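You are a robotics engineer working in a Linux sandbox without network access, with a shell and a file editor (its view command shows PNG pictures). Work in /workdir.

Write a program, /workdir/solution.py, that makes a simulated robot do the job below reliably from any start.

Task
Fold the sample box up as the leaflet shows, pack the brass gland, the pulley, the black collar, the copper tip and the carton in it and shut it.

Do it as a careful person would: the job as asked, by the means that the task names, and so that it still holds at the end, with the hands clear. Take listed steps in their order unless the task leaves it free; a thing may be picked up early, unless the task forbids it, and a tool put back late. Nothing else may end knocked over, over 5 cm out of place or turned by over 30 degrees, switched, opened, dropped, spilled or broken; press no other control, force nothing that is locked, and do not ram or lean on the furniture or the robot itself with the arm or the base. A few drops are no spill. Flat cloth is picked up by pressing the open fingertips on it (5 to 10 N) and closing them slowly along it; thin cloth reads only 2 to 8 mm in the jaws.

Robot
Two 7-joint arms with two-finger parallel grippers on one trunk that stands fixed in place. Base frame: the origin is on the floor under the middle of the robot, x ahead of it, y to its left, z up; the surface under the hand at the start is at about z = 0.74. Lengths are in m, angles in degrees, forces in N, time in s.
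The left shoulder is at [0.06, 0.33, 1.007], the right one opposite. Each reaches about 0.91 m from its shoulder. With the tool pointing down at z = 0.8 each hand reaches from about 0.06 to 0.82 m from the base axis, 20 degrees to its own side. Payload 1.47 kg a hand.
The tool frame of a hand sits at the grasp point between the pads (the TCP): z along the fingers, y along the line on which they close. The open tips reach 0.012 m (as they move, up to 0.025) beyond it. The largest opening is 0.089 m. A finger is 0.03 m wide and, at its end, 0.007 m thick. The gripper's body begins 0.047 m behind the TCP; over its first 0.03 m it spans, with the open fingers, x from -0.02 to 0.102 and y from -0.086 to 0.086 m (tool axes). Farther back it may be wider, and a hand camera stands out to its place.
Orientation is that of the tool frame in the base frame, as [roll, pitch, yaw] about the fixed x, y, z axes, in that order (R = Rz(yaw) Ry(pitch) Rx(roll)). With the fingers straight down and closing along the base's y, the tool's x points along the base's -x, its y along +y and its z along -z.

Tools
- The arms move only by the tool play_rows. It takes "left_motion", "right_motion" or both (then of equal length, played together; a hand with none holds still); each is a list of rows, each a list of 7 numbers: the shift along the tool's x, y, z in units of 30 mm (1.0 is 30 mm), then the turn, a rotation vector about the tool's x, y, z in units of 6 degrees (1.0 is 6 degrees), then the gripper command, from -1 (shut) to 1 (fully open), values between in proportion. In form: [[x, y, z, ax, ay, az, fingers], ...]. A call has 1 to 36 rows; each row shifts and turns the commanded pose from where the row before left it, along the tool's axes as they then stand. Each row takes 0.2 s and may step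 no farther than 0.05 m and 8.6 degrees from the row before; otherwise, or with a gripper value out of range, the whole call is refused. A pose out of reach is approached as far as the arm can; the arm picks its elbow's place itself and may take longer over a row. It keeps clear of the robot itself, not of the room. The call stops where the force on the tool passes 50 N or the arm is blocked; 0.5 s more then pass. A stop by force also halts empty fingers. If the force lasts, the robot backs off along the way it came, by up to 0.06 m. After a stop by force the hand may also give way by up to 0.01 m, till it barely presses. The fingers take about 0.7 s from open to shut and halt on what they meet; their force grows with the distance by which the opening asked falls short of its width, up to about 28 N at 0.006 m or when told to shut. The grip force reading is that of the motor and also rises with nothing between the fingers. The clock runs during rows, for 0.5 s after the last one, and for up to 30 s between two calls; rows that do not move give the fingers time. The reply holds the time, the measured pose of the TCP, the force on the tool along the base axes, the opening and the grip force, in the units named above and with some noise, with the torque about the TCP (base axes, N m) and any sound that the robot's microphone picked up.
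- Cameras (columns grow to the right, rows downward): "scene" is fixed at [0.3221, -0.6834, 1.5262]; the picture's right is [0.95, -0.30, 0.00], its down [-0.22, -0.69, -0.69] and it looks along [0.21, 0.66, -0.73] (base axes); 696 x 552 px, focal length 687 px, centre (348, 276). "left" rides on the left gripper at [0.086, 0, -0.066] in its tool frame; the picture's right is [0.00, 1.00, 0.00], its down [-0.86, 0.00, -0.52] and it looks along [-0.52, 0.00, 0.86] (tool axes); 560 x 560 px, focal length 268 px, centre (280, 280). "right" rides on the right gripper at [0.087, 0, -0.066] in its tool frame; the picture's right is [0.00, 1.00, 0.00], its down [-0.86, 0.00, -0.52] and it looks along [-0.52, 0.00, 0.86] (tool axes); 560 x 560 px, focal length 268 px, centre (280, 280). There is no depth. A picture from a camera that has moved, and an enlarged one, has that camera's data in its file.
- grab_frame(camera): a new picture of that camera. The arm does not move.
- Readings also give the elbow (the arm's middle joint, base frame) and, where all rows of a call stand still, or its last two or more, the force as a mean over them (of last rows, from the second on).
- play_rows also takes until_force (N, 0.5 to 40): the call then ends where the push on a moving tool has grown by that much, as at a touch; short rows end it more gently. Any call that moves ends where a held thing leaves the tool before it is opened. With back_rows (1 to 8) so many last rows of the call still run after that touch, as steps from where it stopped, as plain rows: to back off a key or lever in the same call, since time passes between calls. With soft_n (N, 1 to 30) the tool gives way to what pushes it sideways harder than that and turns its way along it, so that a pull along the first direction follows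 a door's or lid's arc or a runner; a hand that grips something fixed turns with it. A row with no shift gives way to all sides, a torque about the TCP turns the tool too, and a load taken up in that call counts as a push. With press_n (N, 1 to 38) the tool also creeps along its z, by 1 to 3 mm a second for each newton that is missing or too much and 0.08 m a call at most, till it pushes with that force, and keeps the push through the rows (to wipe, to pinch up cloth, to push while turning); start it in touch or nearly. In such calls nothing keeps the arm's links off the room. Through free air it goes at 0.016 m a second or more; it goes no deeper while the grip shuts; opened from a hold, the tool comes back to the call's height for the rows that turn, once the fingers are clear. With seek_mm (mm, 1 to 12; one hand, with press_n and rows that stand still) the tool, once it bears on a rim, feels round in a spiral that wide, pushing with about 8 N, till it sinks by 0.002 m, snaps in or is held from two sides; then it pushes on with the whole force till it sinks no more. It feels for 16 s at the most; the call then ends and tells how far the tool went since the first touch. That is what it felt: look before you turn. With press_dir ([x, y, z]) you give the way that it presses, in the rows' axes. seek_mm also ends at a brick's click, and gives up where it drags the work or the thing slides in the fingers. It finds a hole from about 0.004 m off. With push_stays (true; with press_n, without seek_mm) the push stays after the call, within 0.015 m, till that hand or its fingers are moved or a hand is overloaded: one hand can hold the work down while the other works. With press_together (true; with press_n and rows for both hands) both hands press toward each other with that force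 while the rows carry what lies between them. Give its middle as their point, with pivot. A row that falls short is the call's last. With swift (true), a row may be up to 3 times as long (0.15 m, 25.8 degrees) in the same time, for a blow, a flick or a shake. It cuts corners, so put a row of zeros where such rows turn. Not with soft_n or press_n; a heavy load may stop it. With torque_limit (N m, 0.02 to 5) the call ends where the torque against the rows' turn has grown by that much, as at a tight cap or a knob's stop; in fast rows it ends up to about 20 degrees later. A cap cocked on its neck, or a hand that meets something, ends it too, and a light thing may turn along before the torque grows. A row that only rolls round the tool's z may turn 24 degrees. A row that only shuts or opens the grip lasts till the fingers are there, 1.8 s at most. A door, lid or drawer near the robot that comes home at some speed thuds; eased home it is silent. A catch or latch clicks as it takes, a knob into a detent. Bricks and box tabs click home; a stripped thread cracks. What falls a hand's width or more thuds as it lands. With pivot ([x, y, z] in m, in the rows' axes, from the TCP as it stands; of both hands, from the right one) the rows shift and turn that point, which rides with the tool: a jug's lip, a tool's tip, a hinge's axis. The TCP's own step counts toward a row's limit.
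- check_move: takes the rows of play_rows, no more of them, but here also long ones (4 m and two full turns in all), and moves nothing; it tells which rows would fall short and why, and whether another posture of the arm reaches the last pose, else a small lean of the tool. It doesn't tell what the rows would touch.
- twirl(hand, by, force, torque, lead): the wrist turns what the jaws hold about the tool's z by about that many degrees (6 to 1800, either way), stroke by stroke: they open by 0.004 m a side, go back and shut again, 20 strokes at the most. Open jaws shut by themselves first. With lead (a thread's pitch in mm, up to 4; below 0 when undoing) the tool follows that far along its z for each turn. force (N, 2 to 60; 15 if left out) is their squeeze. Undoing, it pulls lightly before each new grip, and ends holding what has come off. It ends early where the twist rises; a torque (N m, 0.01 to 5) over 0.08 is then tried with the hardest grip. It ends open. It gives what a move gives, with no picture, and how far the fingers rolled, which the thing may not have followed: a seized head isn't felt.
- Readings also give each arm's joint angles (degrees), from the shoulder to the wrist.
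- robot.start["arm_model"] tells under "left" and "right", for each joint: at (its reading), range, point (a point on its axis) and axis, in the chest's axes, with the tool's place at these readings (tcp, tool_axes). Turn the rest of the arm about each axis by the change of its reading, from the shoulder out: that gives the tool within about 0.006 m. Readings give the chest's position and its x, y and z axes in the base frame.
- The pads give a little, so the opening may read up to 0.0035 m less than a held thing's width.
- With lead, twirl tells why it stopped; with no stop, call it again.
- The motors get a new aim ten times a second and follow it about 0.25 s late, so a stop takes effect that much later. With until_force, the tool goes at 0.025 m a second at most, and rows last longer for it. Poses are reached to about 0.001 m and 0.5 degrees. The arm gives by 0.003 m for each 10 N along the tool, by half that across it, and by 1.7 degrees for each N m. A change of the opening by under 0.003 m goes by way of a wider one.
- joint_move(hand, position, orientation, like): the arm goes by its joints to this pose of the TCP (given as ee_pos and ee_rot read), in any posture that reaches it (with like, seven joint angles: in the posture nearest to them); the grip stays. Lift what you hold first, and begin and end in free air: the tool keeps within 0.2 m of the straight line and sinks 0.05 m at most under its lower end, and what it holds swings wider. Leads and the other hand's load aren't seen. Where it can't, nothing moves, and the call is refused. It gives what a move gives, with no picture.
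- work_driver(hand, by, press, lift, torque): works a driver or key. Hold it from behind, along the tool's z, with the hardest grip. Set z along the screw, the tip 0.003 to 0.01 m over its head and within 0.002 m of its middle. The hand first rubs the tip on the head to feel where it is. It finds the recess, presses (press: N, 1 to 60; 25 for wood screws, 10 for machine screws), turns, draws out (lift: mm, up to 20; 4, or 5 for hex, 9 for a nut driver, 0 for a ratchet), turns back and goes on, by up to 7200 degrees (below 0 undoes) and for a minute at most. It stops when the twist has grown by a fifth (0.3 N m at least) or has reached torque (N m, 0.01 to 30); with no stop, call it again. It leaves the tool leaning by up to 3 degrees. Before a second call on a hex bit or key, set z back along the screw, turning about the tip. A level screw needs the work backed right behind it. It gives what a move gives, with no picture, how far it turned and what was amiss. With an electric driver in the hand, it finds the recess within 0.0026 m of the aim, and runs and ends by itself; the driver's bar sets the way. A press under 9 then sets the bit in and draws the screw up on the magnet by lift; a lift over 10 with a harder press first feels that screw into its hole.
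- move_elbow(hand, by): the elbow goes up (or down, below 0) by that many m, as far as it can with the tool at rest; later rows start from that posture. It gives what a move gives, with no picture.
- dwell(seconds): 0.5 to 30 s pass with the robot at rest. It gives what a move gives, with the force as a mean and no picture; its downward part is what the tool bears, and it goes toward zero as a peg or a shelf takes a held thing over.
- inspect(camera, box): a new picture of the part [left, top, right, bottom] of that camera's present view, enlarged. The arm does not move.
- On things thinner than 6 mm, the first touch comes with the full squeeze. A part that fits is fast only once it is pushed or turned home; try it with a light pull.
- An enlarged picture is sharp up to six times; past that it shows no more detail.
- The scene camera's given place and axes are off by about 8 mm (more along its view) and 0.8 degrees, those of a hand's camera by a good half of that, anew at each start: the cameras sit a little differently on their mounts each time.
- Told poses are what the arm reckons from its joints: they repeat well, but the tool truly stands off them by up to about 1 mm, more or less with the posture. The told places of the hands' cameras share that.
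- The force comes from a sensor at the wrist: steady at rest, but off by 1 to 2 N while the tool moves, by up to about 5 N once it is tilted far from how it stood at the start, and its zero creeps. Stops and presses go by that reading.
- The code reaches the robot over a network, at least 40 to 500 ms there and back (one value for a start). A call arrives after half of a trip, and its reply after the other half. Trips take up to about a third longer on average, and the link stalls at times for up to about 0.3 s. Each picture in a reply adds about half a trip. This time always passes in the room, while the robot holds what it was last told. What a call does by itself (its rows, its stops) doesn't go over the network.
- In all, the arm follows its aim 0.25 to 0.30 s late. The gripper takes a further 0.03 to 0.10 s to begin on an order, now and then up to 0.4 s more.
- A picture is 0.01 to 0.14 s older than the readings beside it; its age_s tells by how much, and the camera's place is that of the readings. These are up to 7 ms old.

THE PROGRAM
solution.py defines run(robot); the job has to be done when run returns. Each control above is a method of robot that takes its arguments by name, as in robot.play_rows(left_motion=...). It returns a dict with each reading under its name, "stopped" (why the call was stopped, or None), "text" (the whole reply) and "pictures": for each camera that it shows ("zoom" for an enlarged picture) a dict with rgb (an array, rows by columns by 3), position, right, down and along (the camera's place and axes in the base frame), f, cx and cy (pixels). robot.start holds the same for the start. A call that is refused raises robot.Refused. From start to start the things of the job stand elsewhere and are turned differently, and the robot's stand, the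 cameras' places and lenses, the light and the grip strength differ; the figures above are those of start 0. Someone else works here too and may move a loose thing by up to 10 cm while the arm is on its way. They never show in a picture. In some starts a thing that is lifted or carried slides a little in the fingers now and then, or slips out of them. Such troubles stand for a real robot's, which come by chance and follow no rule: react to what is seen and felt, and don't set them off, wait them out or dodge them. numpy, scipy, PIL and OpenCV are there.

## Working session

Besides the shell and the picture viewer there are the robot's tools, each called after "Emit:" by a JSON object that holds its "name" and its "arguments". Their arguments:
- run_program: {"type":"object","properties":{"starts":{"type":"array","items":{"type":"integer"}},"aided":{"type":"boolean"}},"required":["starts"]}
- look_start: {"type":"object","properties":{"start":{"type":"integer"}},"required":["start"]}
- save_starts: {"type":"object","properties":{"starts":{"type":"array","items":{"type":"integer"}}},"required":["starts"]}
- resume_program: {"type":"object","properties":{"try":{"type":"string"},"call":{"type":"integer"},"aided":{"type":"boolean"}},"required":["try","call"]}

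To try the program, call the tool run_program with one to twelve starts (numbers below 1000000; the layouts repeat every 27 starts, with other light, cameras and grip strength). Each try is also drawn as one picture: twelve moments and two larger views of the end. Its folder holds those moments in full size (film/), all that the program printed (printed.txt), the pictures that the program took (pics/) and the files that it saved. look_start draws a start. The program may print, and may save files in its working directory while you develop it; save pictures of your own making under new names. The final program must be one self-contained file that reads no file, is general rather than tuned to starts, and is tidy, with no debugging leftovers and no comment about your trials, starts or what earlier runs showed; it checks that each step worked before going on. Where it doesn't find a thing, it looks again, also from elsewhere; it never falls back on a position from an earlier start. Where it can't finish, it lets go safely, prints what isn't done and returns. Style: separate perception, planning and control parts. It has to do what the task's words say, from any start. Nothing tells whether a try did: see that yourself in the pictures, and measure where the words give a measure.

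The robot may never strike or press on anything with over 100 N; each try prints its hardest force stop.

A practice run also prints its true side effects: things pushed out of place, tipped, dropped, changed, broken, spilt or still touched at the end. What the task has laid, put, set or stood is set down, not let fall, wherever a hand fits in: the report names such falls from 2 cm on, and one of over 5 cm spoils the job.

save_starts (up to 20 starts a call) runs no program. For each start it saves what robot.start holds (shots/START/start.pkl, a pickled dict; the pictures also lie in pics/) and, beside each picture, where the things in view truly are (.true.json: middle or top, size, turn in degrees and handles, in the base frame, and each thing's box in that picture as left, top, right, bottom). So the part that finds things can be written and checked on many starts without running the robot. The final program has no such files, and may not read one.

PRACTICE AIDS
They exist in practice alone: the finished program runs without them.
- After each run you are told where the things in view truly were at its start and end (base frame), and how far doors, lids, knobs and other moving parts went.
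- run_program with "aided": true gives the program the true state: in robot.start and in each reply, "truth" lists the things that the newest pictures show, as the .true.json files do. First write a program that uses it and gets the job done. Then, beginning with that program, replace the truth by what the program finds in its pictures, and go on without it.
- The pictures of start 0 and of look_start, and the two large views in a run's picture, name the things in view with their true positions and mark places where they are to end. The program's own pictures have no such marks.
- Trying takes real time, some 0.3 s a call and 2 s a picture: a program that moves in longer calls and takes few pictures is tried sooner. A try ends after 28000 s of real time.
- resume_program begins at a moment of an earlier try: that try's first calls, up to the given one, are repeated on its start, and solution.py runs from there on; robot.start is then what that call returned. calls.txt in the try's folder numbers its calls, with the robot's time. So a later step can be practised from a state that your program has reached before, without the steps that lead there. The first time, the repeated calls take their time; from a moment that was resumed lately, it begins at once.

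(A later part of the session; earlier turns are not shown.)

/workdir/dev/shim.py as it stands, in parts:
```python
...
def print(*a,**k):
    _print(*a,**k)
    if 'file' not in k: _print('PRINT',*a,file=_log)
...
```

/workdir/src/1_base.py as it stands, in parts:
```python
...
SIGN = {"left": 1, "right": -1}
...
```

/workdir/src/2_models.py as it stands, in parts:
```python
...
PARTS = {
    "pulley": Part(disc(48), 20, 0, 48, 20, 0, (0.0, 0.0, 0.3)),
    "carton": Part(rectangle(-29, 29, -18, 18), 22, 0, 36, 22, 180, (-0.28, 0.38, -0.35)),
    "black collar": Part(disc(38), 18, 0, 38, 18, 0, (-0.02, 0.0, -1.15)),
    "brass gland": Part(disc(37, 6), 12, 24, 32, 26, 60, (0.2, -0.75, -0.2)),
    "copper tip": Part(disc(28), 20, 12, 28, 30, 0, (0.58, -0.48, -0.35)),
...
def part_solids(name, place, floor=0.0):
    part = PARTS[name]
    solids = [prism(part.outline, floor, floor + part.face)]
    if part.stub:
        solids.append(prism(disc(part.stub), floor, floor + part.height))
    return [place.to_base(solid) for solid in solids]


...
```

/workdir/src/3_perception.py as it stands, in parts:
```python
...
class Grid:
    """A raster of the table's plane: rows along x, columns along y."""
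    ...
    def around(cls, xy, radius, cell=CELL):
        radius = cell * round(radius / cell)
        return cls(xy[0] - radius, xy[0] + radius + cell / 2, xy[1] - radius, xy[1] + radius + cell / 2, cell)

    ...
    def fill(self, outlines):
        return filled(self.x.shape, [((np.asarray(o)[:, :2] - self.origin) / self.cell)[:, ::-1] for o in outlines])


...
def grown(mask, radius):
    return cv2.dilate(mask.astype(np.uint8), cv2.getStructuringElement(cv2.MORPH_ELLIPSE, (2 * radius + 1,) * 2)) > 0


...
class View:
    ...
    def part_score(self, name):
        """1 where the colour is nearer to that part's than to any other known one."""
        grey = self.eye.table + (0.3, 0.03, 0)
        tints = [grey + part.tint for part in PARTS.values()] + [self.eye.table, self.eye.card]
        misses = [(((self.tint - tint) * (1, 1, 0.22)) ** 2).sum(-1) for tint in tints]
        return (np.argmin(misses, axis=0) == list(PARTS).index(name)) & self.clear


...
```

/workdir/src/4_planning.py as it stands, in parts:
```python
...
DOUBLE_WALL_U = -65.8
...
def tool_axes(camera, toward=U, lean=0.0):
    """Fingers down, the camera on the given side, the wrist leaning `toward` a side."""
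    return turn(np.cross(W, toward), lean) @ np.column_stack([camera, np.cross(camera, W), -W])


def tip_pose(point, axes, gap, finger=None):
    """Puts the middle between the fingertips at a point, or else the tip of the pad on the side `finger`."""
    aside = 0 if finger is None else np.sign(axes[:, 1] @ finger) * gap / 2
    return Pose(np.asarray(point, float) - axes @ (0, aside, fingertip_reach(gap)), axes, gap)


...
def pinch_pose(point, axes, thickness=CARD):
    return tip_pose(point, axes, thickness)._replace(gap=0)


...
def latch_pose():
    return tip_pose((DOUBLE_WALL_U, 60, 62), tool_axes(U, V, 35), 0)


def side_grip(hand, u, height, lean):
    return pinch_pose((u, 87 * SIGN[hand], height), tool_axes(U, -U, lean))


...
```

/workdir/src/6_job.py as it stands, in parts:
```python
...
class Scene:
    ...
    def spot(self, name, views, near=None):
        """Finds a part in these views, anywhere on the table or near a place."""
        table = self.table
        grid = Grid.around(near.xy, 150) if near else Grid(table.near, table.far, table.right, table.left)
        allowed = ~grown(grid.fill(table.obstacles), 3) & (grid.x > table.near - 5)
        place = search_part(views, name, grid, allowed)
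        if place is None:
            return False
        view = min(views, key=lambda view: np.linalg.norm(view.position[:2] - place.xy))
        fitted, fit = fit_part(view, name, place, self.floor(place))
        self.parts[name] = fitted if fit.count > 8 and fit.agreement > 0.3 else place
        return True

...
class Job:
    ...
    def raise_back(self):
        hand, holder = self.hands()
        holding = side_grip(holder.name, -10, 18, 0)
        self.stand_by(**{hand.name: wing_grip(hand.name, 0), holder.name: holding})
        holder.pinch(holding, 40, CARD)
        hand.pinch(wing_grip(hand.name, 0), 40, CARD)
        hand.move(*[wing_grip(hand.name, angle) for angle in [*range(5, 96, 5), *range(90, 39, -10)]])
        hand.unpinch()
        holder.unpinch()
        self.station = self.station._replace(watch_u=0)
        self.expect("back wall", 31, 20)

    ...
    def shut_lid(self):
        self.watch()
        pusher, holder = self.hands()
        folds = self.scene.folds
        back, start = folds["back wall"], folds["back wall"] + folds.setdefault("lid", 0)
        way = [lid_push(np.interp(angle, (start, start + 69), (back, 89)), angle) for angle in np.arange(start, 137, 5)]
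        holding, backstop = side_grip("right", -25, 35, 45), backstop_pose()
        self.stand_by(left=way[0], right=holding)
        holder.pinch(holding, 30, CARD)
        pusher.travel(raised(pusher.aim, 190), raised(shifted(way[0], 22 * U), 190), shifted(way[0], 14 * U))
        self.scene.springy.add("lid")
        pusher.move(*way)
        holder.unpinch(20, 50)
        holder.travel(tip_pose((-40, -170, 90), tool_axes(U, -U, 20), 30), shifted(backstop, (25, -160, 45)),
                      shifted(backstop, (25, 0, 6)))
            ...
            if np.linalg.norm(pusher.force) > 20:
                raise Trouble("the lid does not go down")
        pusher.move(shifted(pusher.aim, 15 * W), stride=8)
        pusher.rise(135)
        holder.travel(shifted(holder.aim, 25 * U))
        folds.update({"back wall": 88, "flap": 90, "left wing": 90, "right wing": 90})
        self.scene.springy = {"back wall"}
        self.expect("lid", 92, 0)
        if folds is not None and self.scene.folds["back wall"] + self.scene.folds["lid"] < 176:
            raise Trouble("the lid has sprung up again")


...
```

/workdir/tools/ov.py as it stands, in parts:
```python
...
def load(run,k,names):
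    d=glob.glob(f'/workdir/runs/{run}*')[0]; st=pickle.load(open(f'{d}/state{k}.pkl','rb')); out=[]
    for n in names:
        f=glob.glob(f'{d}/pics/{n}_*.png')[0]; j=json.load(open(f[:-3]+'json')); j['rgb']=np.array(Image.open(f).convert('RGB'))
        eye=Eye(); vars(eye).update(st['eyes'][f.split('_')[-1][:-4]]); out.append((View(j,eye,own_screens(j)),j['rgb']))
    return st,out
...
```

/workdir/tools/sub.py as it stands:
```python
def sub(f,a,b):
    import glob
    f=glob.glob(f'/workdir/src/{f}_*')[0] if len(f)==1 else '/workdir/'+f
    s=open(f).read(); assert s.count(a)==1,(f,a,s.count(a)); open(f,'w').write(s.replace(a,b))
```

```bash
cd /workdir && grep -n "def press_pairs" -A 55 src/4_planning.py | sed -n 10,50p; cat dev/shim.py; cat tools/build.py; cat tools/log.sh; ls; ls dev tools
```

```text
334-
335-
336-def plan_stroke(way, table):
337-    """The poses through which both hands, pressing on the blank, take it as far along its way as they can."""
338-    lasting = np.cumprod([press_pairs(place, table) for place in way], axis=0).sum(0)
339-    way = way[:lasting.max()]
340-    if len(way) < 2:
341-        raise Trouble("the hands do not reach the blank together")
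342-    middle = way[len(way) // 2]
343-    y = middle.to_base(PRESS_POINTS)[:, 1]
344-    pair = np.unravel_index(np.argmax(1000 * lasting + y[:, None] - y), lasting.shape)
345-    return {hand: [placed(place, tip_pose(PRESS_POINTS[k], tool_axes(bearing(-middle.yaw)), 0)) for place in way]
346-            for hand, k in zip(HANDS, pair)}
347-
348-
349-def plan_slide(box, goal, table):
350-    """The places that the blank passes: it is turned on the way or, if need be, aside."""
351-    def way(via, angle):
352-        def at(middle, yaw):
353-            return Place(*(middle - 56 * bearing(yaw)[:2]), yaw)
354-        keys = [(*place.to_base(56 * U)[:2], box.yaw + a) for place, a in ((box, 0), (goal, angle))]
355-        if via is not None:
356-            keys[1:1] = [(*via, box.yaw), (*via, box.yaw + angle)]
357-        keys, places = np.array(keys), [box]
358-        for a, b in zip(keys, keys[1:]):
359-            count = int(max(np.linalg.norm((b - a)[:2]) / 40, abs(b - a)[2] / 12)) + 1
360-            places += [at(key[:2], key[2]) for key in np.linspace(a, b, count + 1)[1:]]
361-        return places
362-
363-    def cost(places):
364-        rims = np.array([place.to_base(rim) for place in places])
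365-        cramped = sum(np.maximum(25 - distances(rims, solid).min(1), 0).sum() for solid in standing_solids(table))
366-        overhang = np.maximum(table.near - rims[..., 0].min(1), 0).max()
367-        unreached = sum(not (a & b).any() for a, b in itertools.pairwise(press_pairs(p, table) for p in places))
368-        return 10 * (cramped + 50 * unreached + max(190 - rims[..., 0].min(), 0)) + overhang + 3 * len(places)
369-    rim, angle = blank_rim(), wrap(goal.yaw - box.yaw)
370-    vias = [None] + list(itertools.product(table.near + np.arange(100, 301, 40), range(-160, 281, 40)))
371-    angles = [angle] if abs(angle) < 120 else [angle, angle - 360 * np.sign(angle)]
372-    return min((way(via, a) for via in vias for a in angles), key=cost)
373-
374-


# ---- dev shim ----
import pickle, os, sys, time, traceback
np.set_printoptions(precision=1,suppress=True,linewidth=220)
_M={}; exec(open('/workdir/dev/model.py').read(),_M) if False else exec(MODEL_SRC,_M)
_log=open('log.txt','w',buffering=1)
def L(*a): print(*a,file=_log)
_print=print
def print(*a,**k):
    _print(*a,**k)
    if 'file' not in k: _print('PRINT',*a,file=_log)
class Spy:
    def __init__(s,r,n): s.r=r; s.n=n; s.start=r.start; s.Refused=r.Refused; s.T={}; s.job=None; s.ways={}; s.see(r.start); s.shown={}
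    def see(s,o):
        if o.get('truth'):
            s.T={k:t for k,t in s.T.items() if k=='sample box'}
            for t in o['truth']: s.T[t['name']]=t
    def true_box(s):
        T=s.T; b=T.get('sample box')
        if not b: return None
        yaw=b['yaw']+90
        for n1,n2,k in(('left side','right side',-90),('back wall','front wall',0)):
            if 'sample box '+n1 in T and 'sample box '+n2 in T:
                d=np.array(T['sample box '+n1]['pivot'])-T['sample box '+n2]['pivot']; y=heading(d)+k
                if abs(wrap(y-yaw))<1.2: yaw=yaw+wrap(y-yaw)/2
        return Place(b['centre'][0]*1000,b['centre'][1]*1000,yaw)
    def state(s):
        tb=s.true_box(); sc=s.job.scene; out=''
        if tb and sc.box:
            sh=lambda n:''.join(w[0] for w in n[11:].split())
            now={sh(n):round(t['now']) for n,t in s.T.items() if 'now' in t}
            out=' '.join(f'{k}={v}' for k,v in now.items() if abs(v-s.shown.get(k,0))>=2); s.shown.update({k:v for k,v in now.items() if abs(v-s.shown.get(k,0))>=2})
            d=sc.box.to_local(tb.to_base(np.zeros(3))); b=s.T['sample box']
            out+=f" box({d[0]:.0f},{d[1]:.0f};{wrap(tb.yaw-sc.box.yaw):.1f}"+(f" tilt{b['tilt']}" if b['tilt'] else '')+')'
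        return out
    def __getattr__(s,name):
        f=getattr(s.r,name)
        def call(**kw):
            s.n+=1; o=f(**kw); s.see(o)
            if name=='play_rows':
                a=s.job.arms; fr=s.job.scene.box if s.job.station else ROOM; hs=[h for h in HANDS if h+'_motion' in kw]
                W_={h:s.ways[h] if h in hs else [a.measured(h)] for h in HANDS}; n=max(map(len,W_.values()))
                cl=min(_M['clearance'](*[W_[h][min(k,len(W_[h])-1)] for h in HANDS]) for k in range(n))
                a.reply=o; parts=[]
                for h in hs:
                    H=Hand(a,h,fr); F=H.force
                    parts.append(f"{h[0].upper()}({','.join('%.0f'%x for x in tip_of(H.pose))})g{H.pose.gap:.1f}"+(f" F({','.join('%.0f'%x for x in F)})" if np.linalg.norm(F)>1.5 else ''))
                extra=[l[:150] for l in o['text'].split('\n') if not re.match(r'(left|right)(_| joints allow)|chest|time_s|stopped',l)]
                st=o['stopped'] or ''; st='touch' if 'as much' in st else 'LEFT-TOOL' if 'held thing' in st else st[:90]
                held=''
                if a.carrying in s.T:
                    t=s.T[a.carrying]; P=a.measured(hs[0]); held=f"held{(np.array(t['centre'])*1000-tip_of(P))@P.axes} t{t['tilt']}"
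                L(s.n,'%.0fs'%o['time_s'],*parts,st,'P%d'%kw['press_n'] if 'press_n' in kw else '',s.state(),held,*extra,f'!!CLEAR {cl:.0f}' if cl<8 else '')
            return o
        return call
def _spy_methods():
    rows=Arms.rows
    def rows2(self,hand,way): self.robot.ways[hand]=way; return rows(self,hand,way)
    Arms.rows=rows2
    fb=Scene.fit
    def fit2(self,views,rough,creases):
        ok=fb(self,views,rough,creases); f=_last['fit']; sp=self.arms.robot
        L('   FIT',ok,f'n{f.count} a{f.agreement:.2f}',vec(*self.box),{k:round(v) for k,v in self.folds.items() if k in self.springy},sp.state()); return ok
    Scene.fit=fit2
    sp_=Scene.spot
    def spot2(self,name,views,near=None):
        ok=sp_(self,name,views,near); sp=self.arms.robot; p=self.parts.get(name); f=_last['fit']; t=sp.T.get(name)
        L('   SPOT',name,ok,ok and vec(*p),f'n{f.count} a{f.agreement:.2f}',*( ['err',vec(p.x-t['centre'][0]*1000,p.y-t['centre'][1]*1000,wrap(p.yaw-t['yaw']-30*('gland' in name),PARTS[name].period or .001)),'tilt',t['tilt']] if t and ok else [])); return ok
    Scene.spot=spot2
_last={}
_fo=fit_outline
def fit_outline(*a,**k): _last['fit']=_fo(*a,**k); return _last['fit']
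_fp=fit_part
def fit_part(*a,**k): r=_fp(*a,**k); _last['fit']=r[1]; return r
_cal=calibrate
def calibrate(views,place,doubt):
    p,f=_cal(views,place,doubt); L('   CAL',vec(*p),f'n{f.count} a{f.agreement:.2f}',np.round(f.values[3:],2).tolist()); return p,f
_spy_methods()
def _dump(job,k):
    sc=job.scene; a=job.arms
    plain=lambda x:{n:tuple(v) for n,v in x.items()}
    st=dict(k=k,n=a.robot.n,aim=plain(a.aim),zero=a.force_zero,eyes={h:vars(e) for h,e in sc.eyes.items()},table=sc.table and tuple(sc.table),box=sc.box and tuple(sc.box),folds=sc.folds,parts=plain(sc.parts),springy=sc.springy,
        stations=job.stations and [(tuple(s.place),*s[1:]) for s in job.stations],station=job.station and (tuple(job.station.place),*job.station[1:]),
        extra={n:v for n,v in vars(job).items() if n not in('arms','scene','stations','station')})
    pickle.dump(st,open(f'state{k}.pkl','wb'))
def _load(job,st):
    sc=job.scene; a=job.arms
    a.aim={h:Pose(*v) for h,v in st['aim'].items()}; a.force_zero=st['zero']
    for h in HANDS: vars(sc.eyes[h]).update(st['eyes'][h])
    sc.table=st['table'] and Table(*st['table']); sc.box=st['box'] and Place(*st['box']); sc.folds=st['folds']; sc.parts={n:Place(*v) for n,v in st['parts'].items()}; sc.springy=st['springy']
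    S=lambda s:Station(Place(*s[0]),*s[1:])
    job.stations=st['stations'] and [S(s) for s in st['stations']]; job.station=st['station'] and S(st['station']); vars(job).update(st['extra'])
def run(robot):
    st=pickle.loads(STATE) if STATE else None
    if 'left_ee_pos' not in robot.start: robot.start=robot.dwell(seconds=0.5); st['n']+=1
    spy=Spy(robot,st['n'] if st else 0); job=spy.job=Job(spy); k0=0
    if st: _load(job,st); k0=st['k']
    if 'experiment' in globals(): return experiment(job)
    steps=job.steps()
    for k in range(k0,min(len(steps),STOP)):
        _dump(job,k); L(f'## {k} {steps[k][0]} (resume at call {spy.n})')
        try: ok=job.carry_out(*steps[k])
        except Exception: L(traceback.format_exc()); raise
        if k==0 and ok: L('   table',vec(*job.scene.table[:4]),'stations',[vec(*s.place) for s in job.stations],'obst',[(o.min(0),o.max(0)) for o in job.scene.table.obstacles])
        if not ok: print('FAILED at',k,steps[k][0]); break
    else: _dump(job,k+1); L(f'## {k+1} end (resume at call {spy.n})'); print('reached',k+1)
    if STOP>len(steps): job.leave()
def snap(job,name,pt=(0,0,30),size=260,cam='scene'):
    from PIL import Image
    r=job.arms.robot; p=r.grab_frame(camera=cam)['pictures'][cam] if cam!='scene' or 'scene' not in _last else _last['scene']; _last[cam]=p
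    q=(job.scene.box.to_base(pt)/1000-p['position'])@np.array([p['right'],p['down'],p['along']]).T; c=vec(p['cx'],p['cy'])+p['f']*q[:2]/q[2]; h=p['f']*size/2000/q[2]
    z=r.inspect(camera=cam,box=[int(c[0]-h),int(c[1]-h),int(c[0]+h),int(c[1]+h)])['pictures']['zoom']; Image.fromarray(z['rgb']).save(name+'.png')
def resync(job,n,hands=HANDS):
    a=job.arms; a.robot.n=n
    for h in hands: a.aim[h]=a.measured(h)
"""build.py final | build.py [stop=N] [from=RUN:STEP] [tries=N] [x=experiment.py]"""
import sys,glob,pickle,os
os.chdir('/workdir')
src=''.join(open(f).read() for f in sorted(glob.glob('src/*.py')))
if sys.argv[1:]!=['final']:
    o=dict(a.split('=') for a in sys.argv[1:]); state=None
    if 'from' in o:
        r,k=o['from'].split(':'); d=glob.glob(f'runs/{r}*')[0]; state=open(f'{d}/state{k}.pkl','rb').read(); print('resume',os.path.basename(d),'call',pickle.loads(state)['n'])
    src+=f"\nMODEL_SRC={open('dev/model.py').read()!r}\nSTATE={state!r}\nSTOP={o.get('stop',99)}\nTRIES={o.get('tries','TRIES')}\n"+open('dev/shim.py').read()
    if 'x' in o: src+=open(o['x']).read()
open('solution.py','w').write(src); compile(src,'solution.py','exec')
d=$(ls -d /workdir/runs/${1}*|tail -1); sed -n "/^## ${2:-0} /,/^## ${3:-99} /p" $d/log.txt | cut -c1-${4:-170}
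dev
pics
runs
shots
solution.py
src
start0
tools
dev:
blank.png
c1.py
e1.py
e10.py
e11.py
e12.py
e13.py
e14.py
e15.py
e16.py
e17.py
e18.py
e2.py
e3.py
e4.py
e5.py
e6.py
e7.py
e8.py
e9.py
lib0.py
model.py
prim.py
prim2.py
shim.py
x1.py
x2.py

tools:
build.py
geo.py
last.sh
lib.py
log.sh
ls.py
m.py
mk.sh
ortho.py
ov.py
pack.py
sub.py
```

View /workdir/start0/pics/000_scene.png

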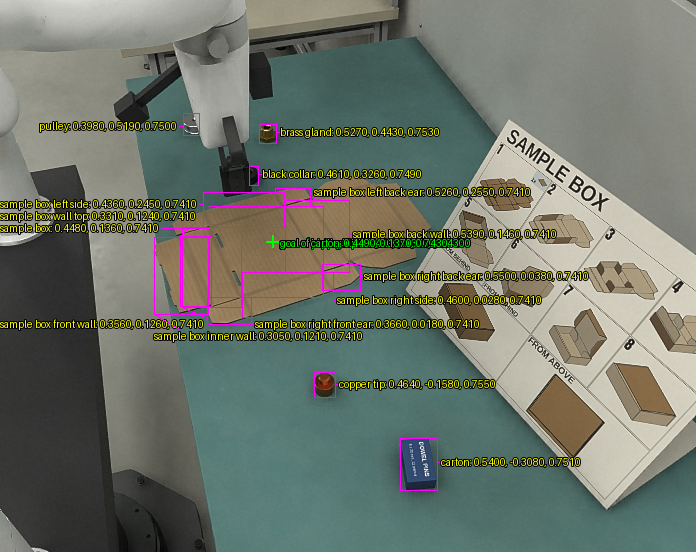

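```bash
cd /workdir && cat dev/e18.py; sh tools/log.sh 056 11 16 150 | head -90
```

```text
D2=lambda x:V(cosd(x),0,sind(x))
def lidpt(bw,A,s): return V(69.2,0,1.5)+45.1*D2(bw)+s*D2(A)+1.5*D2(A-90)
def lidpush(b,A,v=-15,l=6):
    gap=np.interp(A,(90,125),(70,88)); bw=min(89,A-np.interp(A,(30,90),(0,9))); l=np.interp(A,(110,150),(6,0)); R=RL(-l+1e-6)
    p=lidpt(bw,A,129)-(-R[:,2])*14 if A<90-l else lidpt(bw,A,np.interp(A,(100,150),(115,92)))
    p[1]=v
    return b.P(p,R,gap,(0,-gap/2,0))
def tuck(b,A,f,s,d=24,bw=87,v=-15):
    p1=lidpt(bw,A,s); p2=lidpt(bw,A,128.3)-1.5*D2(A-90)+d*D2(A+f)+1.5*D2(A+f-90)
    x=p1-p2; R=RL(np.degrees(np.arctan2(x[2],x[0]))+1e-6); m=(p1+p2)/2; m[1]=v
    return b.P(m,R,np.linalg.norm(x))
def close(b):
    h='right'
    b.go(left=[b.P((-20,200,150),rz(y)@DOWN,40) for y in (0,90,179)],right=[b.P((60,-200,150),rz(y)@DOWN,70) for y in (0,-90,-180,-270)],ang=23,quiet=True)
    pinch(b,'left',(-25,87,35),tool((0,-1,0),(-1,0,0),45),30); b.sync()
    w=lidpush(b,31); G(b,h,[(w[0]+V(22,0,70),*w[1:]),(w[0]+V(12,0,0),*w[1:])])
    G(b,h,[lidpush(b,A) for A in np.arange(31,137,5)])
    unpinch(b,'left',20,50); RB=tool((0,-1,0),(1,0,0),30)
    G(b,'left',[b.P((-40,170,90),tool((0,-1,0),(-1,0,0),20),30),b.P((110,170,70),RB,70),b.P((110,-10,30),RB,70)]); b.sync()
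    G(b,'left',b.P((73,-10,22),RB,70,(-15,0,0)))
    G(b,h,[lidpush(b,A) for A in (142,148,155)]); b.both=True
    for A,f,s in ((155,50,97),(155,70,92),(155,90,88),(156,110,85),(161,110,85),(166.5,108,85)):
        G(b,h,[tuck(b,A,f,s)]*2)
        if np.linalg.norm(b.F(h))>18: return
    p,R,g=tuck(b,166.5,108,85); G(b,h,[(p+b.B@V(-12,0,0),R,g+24)]*2)
    for A in (171,176,181):
        p=lidpt(88,A,85); p[1]=-15; G(b,h,[b.P(p,RL(8),75,(0,-37.5,0))]*2)
    for N in (6,12):
        G(b,h,[b.rel(h,(0,0,0))]*5,press_n=N)
    G(b,h,b.rel(h,(0,0,15)));G(b,h,b.rel(h,(0,0,90)));G(b,'left',b.rel('left',(40,0,0)))
    b.go(right=b.rel(h,(60,-250,40)),left=b.rel('left',(20,200,100)))
    b.snap('scene','g2',(0,0,50),260); print(b.angles()); b.upd(b.r.dwell(seconds=10)); b.snap('scene','g3',(0,0,50),260); print(b.angles())
def run(robot):
    b=Bot(robot); b.hide='lfe rfe wt iw fw ls rs'.split(); b.yd={'left':(0,1,0),'right':(0,1,0)}
    close(b)
## 11 raise the back wall (resume at call 266)
267 493s L(150,129,130)g0.0 R(-10,-130,130)g0.0    box(1,-0;-0.3)  
268 495s R(-10,-86,79)g40.0    box(1,-0;-0.3)  
269 496s R(-10,-87,19)g40.0    box(1,-0;-0.3)  
270 498s R(-10,-86,18)g2.9    box(1,1;-0.1)  
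271 499s L(202,81,69)g40.0    box(1,1;-0.3)  
272 500s L(179,81,16)g40.0    box(-0,1;-0.3)  
273 502s L(179,82,15)g2.9    box(1,-0;-0.3)  
274 509s L(147,83,83)g2.9 F(3,2,-0)   rs=92 llw=88 l=-10 box(-3,-0;0.7 tilt2)  
275 510s L(145,82,82)g29.9   l=-1 box(-0,-0;-0.3 tilt2)  
276 511s L(129,82,139)g29.9   bw=28 box(-0,-0;-0.1 tilt2)  
277 513s R(-10,-87,18)g29.9    box(-0,-0;-0.1)  
278 514s R(-10,-86,78)g29.9    box(-0,-0;-0.3)  
279 515s L(129,130,139)g29.9 R(-9,-130,135)g29.9    box(-0,-0;-0.1)  
280 519s L(0,150,127)g87.8 R(0,-150,128)g87.5   rlw=39 box(-0,-0;-0.1)  
   FIT False n177 a0.35 [368.4  18.4   0.3] {'left wing': 90, 'right wing': 90, 'flap': 53, 'back wall': 31}  box(-0,-0;-0.1)
   FIT False n127 a0.44 [368.4  18.4   0.3] {'left wing': 90, 'right wing': 90, 'flap': 53, 'back wall': 31}  box(-0,-0;-0.1)
283 524s L(1,150,320)g87.8 R(0,-150,320)g87.5    box(-0,-0;-0.1)  
284 528s L(183,206,328)g87.8 R(181,-245,327)g87.5    box(-0,-0;-0.1)  
287 534s L(183,206,328)g87.8 R(180,-244,327)g87.5    box(-0,-0;-0.1)  
290 536s L(-27,207,327)g87.8 R(-31,-243,327)g87.5    box(-0,-0;-0.1)  
   FIT True n986 a0.88 [367.3  18.1   0.5] {'left wing': 86, 'right wing': 36, 'flap': 52, 'back wall': 27}  box(1,-0;-0.3)
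## 12 set the box ready for packing (resume at call 292)
293 540s L(-25,208,328)g87.8 R(-30,-243,327)g87.5    box(1,-0;-0.3)  
294 544s L(-0,150,127)g87.8 R(-1,-150,128)g87.5    box(1,-0;-0.3)  
   FIT True n182 a0.59 [367.6  19.4   0.1] {'left wing': 90, 'right wing': 46, 'flap': 52, 'back wall': 32}  box(0,-1;0.1)
## 13 pack the pulley (resume at call 296)
297 549s R(-38,-350,179)g59.8    box(0,-1;0.1)  
298 550s L(-2,149,150)g87.8    box(0,-1;0.1)  
299 554s L(224,422,76)g74.2    box(0,-1;0.1)  
   SPOT pulley True [591.6 440.2  -0. ] n58 a1.00 err [-0.4 -0.8 -0. ] tilt 0
301 555s L(225,420,55)g74.2    box(0,-1;-0.1)  
302 558s L(224,421,12)g74.2    box(0,-1;-0.1)  
303 559s L(225,421,7)g46.8    box(0,-1;-0.1)  
304 560s L(225,420,66)g46.8    box(0,-1;-0.1) held[ 0.1  0.2 -3.3] t0 
305 564s L(-27,-21,64)g46.8    box(0,-1;0.1) held[ 0.6  0.4 -3.6] t0 
306 567s L(-27,-20,9)g46.4 touch   box(0,-1;0.2) held[ 0.6  0.8 -4. ] t0 
307 569s L(-27,-20,10)g53.6    box(0,-1;0.2)  
308 570s L(-27,-20,40)g53.6    box(0,-1;0.1)  
309 571s L(-27,-20,101)g53.6    box(0,-1;0.1)  
310 572s L(-59,-0,109)g79.6    box(0,-1;0.1)  
   SPOT pulley True [339.7  -1.    0. ] n38 a0.71 err [-1.3  1.   0. ] tilt 0
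## 14 pack the carton (resume at call 311)
312 575s L(-38,311,180)g62.3    box(0,-1;0.1)  
313 576s R(-39,-349,179)g59.8    box(0,-1;0.1)  
314 579s R(190,-294,75)g59.8    box(0,-1;0.1)  
   SPOT carton True [ 558.8 -274.    36.1] n63 a0.81 err [0.8 1.  0.1] tilt 0
316 580s R(191,-294,55)g59.8    box(0,-1;0.1)  
317 583s R(190,-293,10)g59.8    box(0,-1;0.1)  
318 584s R(190,-293,7)g36.0    box(0,-1;0.1)  
319 586s R(190,-294,65)g36.0    box(0,-1;0.1) held[-1.1 -0.6 -4.1] t0 
320 590s R(26,30,66)g36.0    box(0,-1;0.2) held[-0.8 -0.1 -4.3] t0 
321 593s R(28,30,10)g36.0 touch   box(1,-1;-0.0) held[-1.3  0.3 -4.3] t0 
322 594s R(27,30,11)g43.2    box(1,-1;-0.0)  
323 596s R(27,29,40)g43.2    box(1,-1;-0.0)  
324 598s R(27,29,99)g43.2    box(1,-1;-0.0)  
325 599s R(-59,-0,109)g80.3    box(1,-1;-0.0)  
   SPOT carton True [394.9  50.7 153.2] n71 a0.89 err [0.9 0.7 0.2] tilt 0
## 15 pack the black collar (resume at call 326)
327 603s R(-39,-350,179)g59.8    box(1,-1;0.1)  
328 604s L(-38,311,180)g62.3    box(1,-1;0.1)  
329 606s L(240,258,74)g62.3    box(1,-1;0.1)  
   SPOT black collar True [608.8 278.6   0. ] n54 a0.85 err [-0.2 -0.4  0. ] tilt 0
331 608s L(242,259,55)g62.3    box(1,-1;0.1)  
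332 610s L(241,259,9)g62.3    box(1,-1;0.1)  
333 612s L(242,259,6)g36.7    box(1,-1;0.1)  
334 614s L(242,259,63)g36.7    box(1,-1;0.1) held[ 0.2  0.2 -3.6] t0 
335 618s L(-1,-57,64)g36.7    box(1,-1;-0.1) held[ 0.2 -0.4 -3.3] t0 
336 621s L(-1,-57,8)g36.7 F(-0,0,2) touch   box(1,-1;-0.1) held[ 0.1  0.3 -3.7] t0 
337 622s L(-1,-56,9)g43.2    box(1,-1;-0.1)  
338 624s L(-2,-57,39)g43.2    box(1,-1;-0.1)  
339 625s L(-2,-56,101)g43.2    box(1,-1;-0.1)  
340 628s L(-60,-0,108)g79.9    box(1,-1;0.1)  
   SPOT black collar False False n54 a0.85
PRINT pack the black collar: the black collar is not seen in the box
342 629s L(-60,-0,150)g79.9    box(1,-1;-0.0)  
343 630s R(-39,-350,179)g59.8    box(1,-1;-0.0)  
344 632s L(-60,131,150)g79.9 R(-38,-350,179)g59.8    box(1,-1;-0.0)  
345 635s L(0,150,127)g86.8 R(-0,-150,127)g88.6    box(1,-1;0.1)  
   FIT True n183 a0.53 [367.9  19.6   0.1] {'left wing': 90, 'right wing': 46, 'flap': 52, 'back wall': 31}  box(1,-2;0.0)
PRINT FAILED at 15 pack the black collar
348 638s L(-1,149,150)g86.8    box(1,-2;0.0)  
349 639s R(-1,-151,151)g88.6    box(1,-2;0.0)  
350 641s L(-1,149,150)g86.8 R(-1,-151,150)g88.6    box(1,-2;0.0)  
351 644s L(-37,311,180)g60.1 R(-39,-350,179)g59.8    box(1,-2;0.0)  
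```

```bash
cd /workdir && cat tools/sub.py tools/lib.py tools/ov.py; python3 - <<'E'
import json,glob
names=set()
for f in glob.glob('shots/*/pics/*.true.json'):
    d=json.load(open(f))
    for t in (d if isinstance(d,list) else d.get('things',d)): names.add(t['name'])
print(sorted(names))
E
ls runs/056*/pics | tail -12; du -sh runs
```

```text
def sub(f,a,b):
    import glob
    f=glob.glob(f'/workdir/src/{f}_*')[0] if len(f)==1 else '/workdir/'+f
    s=open(f).read(); assert s.count(a)==1,(f,a,s.count(a)); open(f,'w').write(s.replace(a,b))
import pickle,json,glob,sys,os,time
for _f in ('1_base','2_models','3_perception','4_planning','5_control','6_job'):
    _p=f'/workdir/src/{_f}.py'
    if os.path.exists(_p): exec(compile(open(_p).read(),_p,'exec'))
np.set_printoptions(precision=1,suppress=True,linewidth=200)
def own_screens(pic,gap=89):
    A=np.array([pic['right'],pic['down'],pic['along']]); C=np.array([[0,1,0],[-.856,0,-.517],[-.517,0,.856]]); R=A.T@C
    p=np.array(pic['position'])*1000-R@vec(86,0,-66)
    return [s@R.T+p for s in gripper_solids(gap)]
def true_box(T): b=T['sample box']; return Place(b['centre'][0]*1000,b['centre'][1]*1000,b['yaw']+90)
def shot_truth(s):
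    T={}
    for f in glob.glob(f'/workdir/shots/{s}/pics/*.true.json'):
        for t in json.load(open(f))['things']: T[t['name']]=t
    return T
def overlay(view,rgb,solids,col=(255,0,0),k=1):
    im=cv2.resize(rgb,None,fx=k,fy=k,interpolation=cv2.INTER_CUBIC) if rgb.shape[0]==view.shape[0] else rgb
    for s in solids:
        c=view.project(s)
        if not np.isnan(c).any(): cv2.polylines(im,[cv2.convexHull(np.round(((c+.5)*k-.5)*16).astype(np.int32))],True,col,1,cv2.LINE_AA,4)
    return im
"""ov.py RUN STATE 'folds dict' picL picR ... : overlay of the believed box"""
exec(open('/workdir/tools/lib.py').read())
from PIL import Image
def load(run,k,names):
    d=glob.glob(f'/workdir/runs/{run}*')[0]; st=pickle.load(open(f'{d}/state{k}.pkl','rb')); out=[]
    for n in names:
        f=glob.glob(f'{d}/pics/{n}_*.png')[0]; j=json.load(open(f[:-3]+'json')); j['rgb']=np.array(Image.open(f).convert('RGB'))
        eye=Eye(); vars(eye).update(st['eyes'][f.split('_')[-1][:-4]]); out.append((View(j,eye,own_screens(j)),j['rgb']))
    return st,out
def show(vs,solids,f='/tmp/ov.png'): Image.fromarray(np.hstack([overlay(v,rgb,solids) for v,rgb in vs])).save(f)
['black collar', 'brass gland', 'carton', 'copper tip', 'pulley', 'sample box', 'sample box back wall', 'sample box front wall', 'sample box inner wall', 'sample box inside', 'sample box left back ear', 'sample box left front ear', 'sample box left lid wing', 'sample box left side', 'sample box lid', 'sample box lid flap', 'sample box right back ear', 'sample box right front ear', 'sample box right lid wing', 'sample box right side', 'sample box wall top']
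364_right.json
364_right.png
376_right.json
376_right.png
380_left.json
380_left.png
392_left.json
392_left.png
397_left.json
397_left.png
398_right.json
398_right.png
445M	runs
```

```bash
cd /workdir && python3 - <<'E'
exec(open('/workdir/tools/sub.py').read())
sub('3','''        """1 where the colour is nearer to that part's than to any other known one."""
        grey = self.eye.table + (0.3, 0.03, 0)
        tints = [grey + part.tint for part in PARTS.values()] + [self.eye.table, self.eye.card]
        misses = [(((self.tint - tint) * (1, 1, 0.22)) ** 2).sum(-1) for tint in tints]
        return (np.argmin(misses, axis=0) == list(PARTS).index(name)) & self.clear
''','''        """1 where no known colour is nearer than that part's, down to 0 where one is clearly nearer."""
        grey = self.eye.table + (0.3, 0.03, 0)
        tints = [grey + part.tint for part in PARTS.values()] + [self.eye.table, self.eye.card]
        misses = np.array([(((self.tint - tint) * (1, 1, 0.22)) ** 2).sum(-1) for tint in tints])
        return np.clip(1 - (misses[list(PARTS).index(name)] - misses.min(0)) / 0.04, 0, 1) * self.clear
''')
sub('2','(-0.02, 0.0, -1.15)','(-0.02, 0.0, -0.95)')
sub('4','''def side_grip(hand, u, height, lean):
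    return pinch_pose((u, 87 * SIGN[hand], height), tool_axes(U, -U, lean))''','''def side_grip(u, height, camera, lean):
    return pinch_pose((u, -87, height), tool_axes(camera, -U, lean))''')
sub('6','side_grip(holder.name, -10, 18, 0)','side_grip(-32, 18, -U, 8)')
sub('6','side_grip("right", -25, 35, 45)','side_grip(-25, 35, U, 45)')
sub('4','tip_pose((DOUBLE_WALL_U, 60, 62), tool_axes(U, V, 35), 0)','tip_pose((DOUBLE_WALL_U + 4, 60, 60), tool_axes(U, V, 35), 0)')
sub('6','''        grid = Grid.around(near.xy, 150) if near else Grid(table.near, table.far, table.right, table.left)
        allowed = ~grown(grid.fill(table.obstacles), 3) & (grid.x > table.near - 5)
''','''        grid = Grid.around(near.xy, 150) if near else Grid(table.near, table.far, table.right, table.left)
        others = [part_solids(other, place)[0] for other, place in self.parts.items() if other != name]
        allowed = ~grown(grid.fill(table.obstacles + others), 1) & (grid.x > table.near - 5)
''')
sub('6','''        if folds is not None and self.scene.folds["back wall"] + self.scene.folds["lid"] < 176:''','''        if self.scene.folds["back wall"] + self.scene.folds["lid"] < 176:''')
E
python3 tools/build.py from=056:11 tries=1
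```

```text
resume 056_start11 call 266
```

Emit:
{"name": "resume_program", "arguments": {"try": "056_start11", "call": 266, "aided": true}}

```text
start 11: the program ran to its end; ended at 730 s after 140 calls; force stops 0; side effects: none; picture: runs/057_start11/film.png
truly, at the start (base frame, m): sample box middle [0.503, 0.021, 0.741], turned -101.0 degrees; brass gland middle [0.526, 0.219, 0.753], turned -54.0 degrees; sample box inside top [0.505, 0.021, 0.743], turned -101.0 degrees; pulley middle [0.592, 0.441, 0.75], turned -177.0 degrees; black collar middle [0.609, 0.279, 0.749], turned 46.0 degrees; copper tip middle [0.416, -0.266, 0.755], turned 46.0 degrees; carton middle [0.558, -0.275, 0.751], turned 36.0 degrees; sample box right side middle [0.483, -0.086, 0.741], turned to 0.0 degrees (shut 90.0, open 0.0); sample box right front ear middle [0.39, -0.069, 0.741], turned to -0.0 degrees (shut 90.0, open 0.0); sample box right back ear middle [0.572, -0.103, 0.741], turned to 0.0 degrees (shut 90.0, open 0.0); sample box left front ear middle [0.43, 0.146, 0.741], turned to -0.0 degrees (shut 90.0, open 0.0); sample box left side middle [0.523, 0.128, 0.741], turned to 0.0 degrees (shut 90.0, open 0.0); sample box front wall middle [0.413, 0.038, 0.741], turned to -0.0 degrees (shut 90.0, open 0.0); sample box wall top middle [0.387, 0.043, 0.741], turned to -0.0 degrees (shut 90.0, open 0.0); sample box inner wall middle [0.362, 0.047, 0.741], turned to 0.0 degrees (shut 90.0, open 0.0); sample box back wall middle [0.593, 0.004, 0.741], turned to -0.0 degrees (shut 90.0, open 0.0)
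truly, at the end (base frame, m): sample box middle [0.37, 0.025, 0.741], turned -91.0 degrees; brass gland middle [0.394, -0.006, 0.756], turned 9.0 degrees; sample box inside top [0.371, 0.025, 0.743], turned -91.0 degrees; pulley middle [0.341, 0.004, 0.753], turned 162.0 degrees; black collar middle [0.366, -0.034, 0.752], turned -32.0 degrees; copper tip middle [0.345, 0.059, 0.758], turned 28.0 degrees; carton middle [0.394, 0.053, 0.754], turned -27.0 degrees; sample box left lid wing middle [0.443, 0.106, 0.84], turned to 89.3 degrees (shut 90.0, open 0.0); sample box left side middle [0.371, 0.112, 0.764], turned to 88.8 degrees (shut 90.0, open 0.0); sample box left front ear middle [0.304, 0.084, 0.765], turned to 89.6 degrees (shut 90.0, open 0.0); sample box right lid wing middle [0.441, -0.058, 0.84], turned to 89.1 degrees (shut 90.0, open 0.0); sample box left back ear middle [0.437, 0.086, 0.764], turned to 87.6 degrees (shut 90.0, open 0.0); sample box right side middle [0.369, -0.062, 0.764], turned to 89.8 degrees (shut 90.0, open 0.0); sample box lid flap middle [0.433, 0.024, 0.909], turned to 61.1 degrees (shut 90.0, open 0.0); sample box wall top middle [0.304, 0.025, 0.787], turned to 82.7 degrees (shut 90.0, open 0.0); sample box lid middle [0.459, 0.024, 0.84], turned to 47.4 degrees (shut 90.0, open 0.0)
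truly, parts that move: sample box right side turns from 90 (shut) to 0 (open) degrees: 0 at the start, 0 to 90.1 on the way, 89.8 at the end; sample box right front ear turns from 90 (shut) to 0 (open) degrees: -0 at the start, -0 to 103.5 on the way, 89.6 at the end; sample box right back ear turns from 90 (shut) to 0 (open) degrees: 0 at the start, 0 to 93.1 on the way, 90.1 at the end; sample box left front ear turns from 90 (shut) to 0 (open) degrees: -0 at the start, -0 to 103.7 on the way, 89.6 at the end; sample box left side turns from 90 (shut) to 0 (open) degrees: 0 at the start, 0 to 88.9 on the way, 88.8 at the end; sample box front wall turns from 90 (shut) to 0 (open) degrees: -0 at the start, -0.2 to 93.4 on the way, 89.4 at the end; sample box wall top turns from 90 (shut) to 0 (open) degrees: -0 at the start, -0 to 85.7 on the way, 82.7 at the end; sample box inner wall turns from 90 (shut) to 0 (open) degrees: 0 at the start, 0 to 125.1 on the way, 96.3 at the end
shut the lid: the lid has sprung up again
FAILED at 18 shut the lid
```

```bash
cd /workdir && sh tools/log.sh 057 11 13 150 | grep -E '^##|FIT|PRINT|CLEAR|tilt'; sh tools/log.sh 057 13 18 150 | grep -E '^##|FIT|PRINT|CLEAR|SPOT|touch';  sh tools/log.sh 057 18 99 170 | head -50
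```

```text
## 11 raise the back wall (resume at call 266)
   FIT True n177 a0.75 [368.4  19.2   0.3] {'left wing': 91, 'right wing': 91, 'flap': 53, 'back wall': 35}  box(1,-1;-0.2)
## 12 set the box ready for packing (resume at call 282)
   FIT True n175 a0.74 [368.3  19.3   0.3] {'left wing': 92, 'right wing': 91, 'flap': 53, 'back wall': 36}  box(1,-1;-0.2)
## 13 pack the pulley (resume at call 286)
## 13 pack the pulley (resume at call 286)
   SPOT pulley True [591.5 440.6  -0. ] n58 a1.00 err [-0.5 -0.4 -0. ] tilt 0
296 546s L(-28,-19,9)g46.4 touch   box(1,-1;-0.3) held[-0.1  0.8 -3.6] t0 
   SPOT pulley True [338.9  -0.5   0. ] n39 a0.68 err [-1.1  0.5  0. ] tilt 0
## 14 pack the carton (resume at call 301)
   SPOT carton True [ 558.7 -274.1   36.2] n63 a0.97 err [0.7 0.9 0.2] tilt 0
311 572s R(27,30,10)g36.0 F(-1,-0,2) touch   box(3,1;-0.1) held[-0.9 -0.2 -3.7] t0 
   SPOT carton True [394.7  50.4 153.9] n73 a0.99 err [ 0.7  0.4 -0.1] tilt 0
## 15 pack the black collar (resume at call 316)
   SPOT black collar True [608.6 279.    0. ] n53 a0.78 err [-0.4  0.   0. ] tilt 0
326 599s L(-1,-57,9)g36.7 touch   box(3,1;-0.1) held[ 0.   0.3 -2.8] t0 
   SPOT black collar True [366.7 -37.3  -0. ] n15 a0.30 err [-0.3  0.7 -0. ] tilt 0
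## 16 pack the brass gland (resume at call 331)
   SPOT brass gland True [511.  253.8  25.6] n42 a0.73 err [-1.   0.8 -9.4] tilt 0
   SPOT brass gland True [510.9 254.   25.5] n40 a0.67 err [-1.1  1.  -9.5] tilt 0
343 628s L(25,-29,8)g36.4 F(-0,0,2) touch   box(3,1;-0.1) held[ 1.1  0.3 -8.2] t0 
   SPOT brass gland True [394.3  -8.2  41. ] n41 a0.89 err [-0.7  0.8  1. ] tilt 0
## 17 pack the copper tip (resume at call 348)
   SPOT copper tip True [ 417.6 -265.3    0. ] n51 a0.98 err [1.6 0.7 0. ] tilt 0
358 651s R(-21,36,12)g27.7 touch   box(3,1;-0.1) held[-1.7 -0.8 -6.5] t0 
   SPOT copper tip True [345.6  55.8  -0. ] n38 a0.76 err [ 0.6 -0.2 -0. ] tilt 0
## 18 shut the lid (resume at call 363)
## 18 shut the lid (resume at call 363)
364 659s L(-37,311,180)g62.3 R(-60,-130,135)g80.3    box(3,1;-0.1)  
365 662s L(0,149,129)g88.6 R(0,-150,126)g86.4    box(3,1;-0.2)  
   FIT True n182 a0.68 [370.3  21.6   0.3] {'left wing': 91, 'right wing': 91, 'flap': 53, 'back wall': 34}  box(1,-2;-0.1)
368 670s L(151,130,130)g72.4 R(-42,-130,130)g0.0    box(1,-2;-0.3)  
369 672s R(-67,-87,77)g29.9    box(1,-2;-0.3)  
370 673s R(-25,-88,34)g29.9    box(1,-2;-0.3)  
371 675s R(-26,-88,34)g2.9    box(1,-2;-0.3)  
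372 677s L(192,0,89)g72.4    box(1,-2;-0.3)  
373 682s L(-42,1,120)g87.5   l=42 box(1,-2;-0.3)  
374 683s R(-25,-88,34)g20.2    box(1,-2;-0.3)  
375 685s R(-60,-88,70)g20.2    box(1,-2;-0.3)  
376 688s R(112,-10,25)g69.8 F(-0,-1,1)   bw=91 box(1,-2;-0.3)  
377 689s R(87,-10,21)g69.8    box(1,-2;-0.3)  
378 691s L(-56,0,87)g87.1   l=63 box(1,-2;-0.1)  
379 692s L(-41,0,91)g51.5   lf=56 box(-0,-2;-0.1)  
380 693s L(-37,1,85)g51.5   bw=87 lf=68 l=68 box(1,-1;-0.1)  
381 694s L(-32,0,83)g51.5 F(-2,0,1)   bw=85 lf=79 l=70 box(1,-1;-0.1)  
382 695s L(-27,0,79)g42.5 F(-4,0,2)   lf=103 l=72 rbe=89 lbe=89 box(1,-2;-0.1)  
383 696s L(-29,0,70)g42.5 F(-3,0,1)   lf=107 l=76 box(1,-2;-0.1)  
384 699s L(-31,-0,61)g42.8 F(-3,-1,1)   l=80 box(1,-2;-0.1)  
385 700s L(-43,0,64)g65.5   lf=62 bw=89 l=72 box(1,-2;-0.1)  
386 702s L(-50,0,56)g74.9   l=80 box(1,-2;-0.1)  
387 703s L(-50,0,49)g75.2 F(-0,0,4)   lf=45 l=84 box(1,-2;-0.1)  
388 704s L(-47,-0,46)g78.1 F(1,5,14)   bw=91 lf=37 box(1,-2;-0.1)  
389 705s L(-50,0,51)g74.9 LEFT-TOOL  lf=48 box(1,-2;-0.1)  
390 706s L(-52,-1,56)g74.9   l=80 box(1,-2;-0.1)  
391 707s L(-52,-0,136)g74.9   bw=78 l=55 box(-3,-2;-0.3)  
392 708s R(111,-10,21)g69.8   lf=50 bw=74 l=58 box(-3,-2;-0.1)  
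393 711s L(-52,130,135)g74.9 R(113,-129,135)g69.8   lf=61 l=47 box(-0,3;-1.3)  
394 717s L(0,150,127)g87.5 R(-0,-150,126)g85.0    box(-0,3;-1.1)  
   FIT True n178 a0.97 [367.8  25.5  -0.7] {'back wall': 49, 'lid': 49}  box(2,-1;-0.2)
PRINT shut the lid: the lid has sprung up again
397 719s L(-0,146,149)g87.5    box(2,-1;-0.2)  
398 720s R(4,-154,150)g85.0    box(2,-1;-0.2)  
399 721s L(0,146,150)g87.5 R(4,-154,150)g85.0    box(2,-1;-0.2)  
400 722s L(-0,150,128)g87.5 R(-0,-150,126)g85.0    box(2,-1;-0.2)  
   FIT True n177 a0.97 [367.9  25.6  -0.6] {'back wall': 49, 'lid': 48}  box(2,-1;-0.2)
PRINT FAILED at 18 shut the lid
403 725s L(-0,149,150)g87.5    box(2,-1;-0.2)  
404 726s R(0,-150,150)g85.0    box(2,-1;-0.2)  
405 727s L(-0,149,150)g87.5 R(0,-150,150)g85.0    box(2,-1;-0.2)  
406 730s L(-41,305,178)g59.8 R(-34,-356,179)g60.1    box(2,-1;-0.2)  
```

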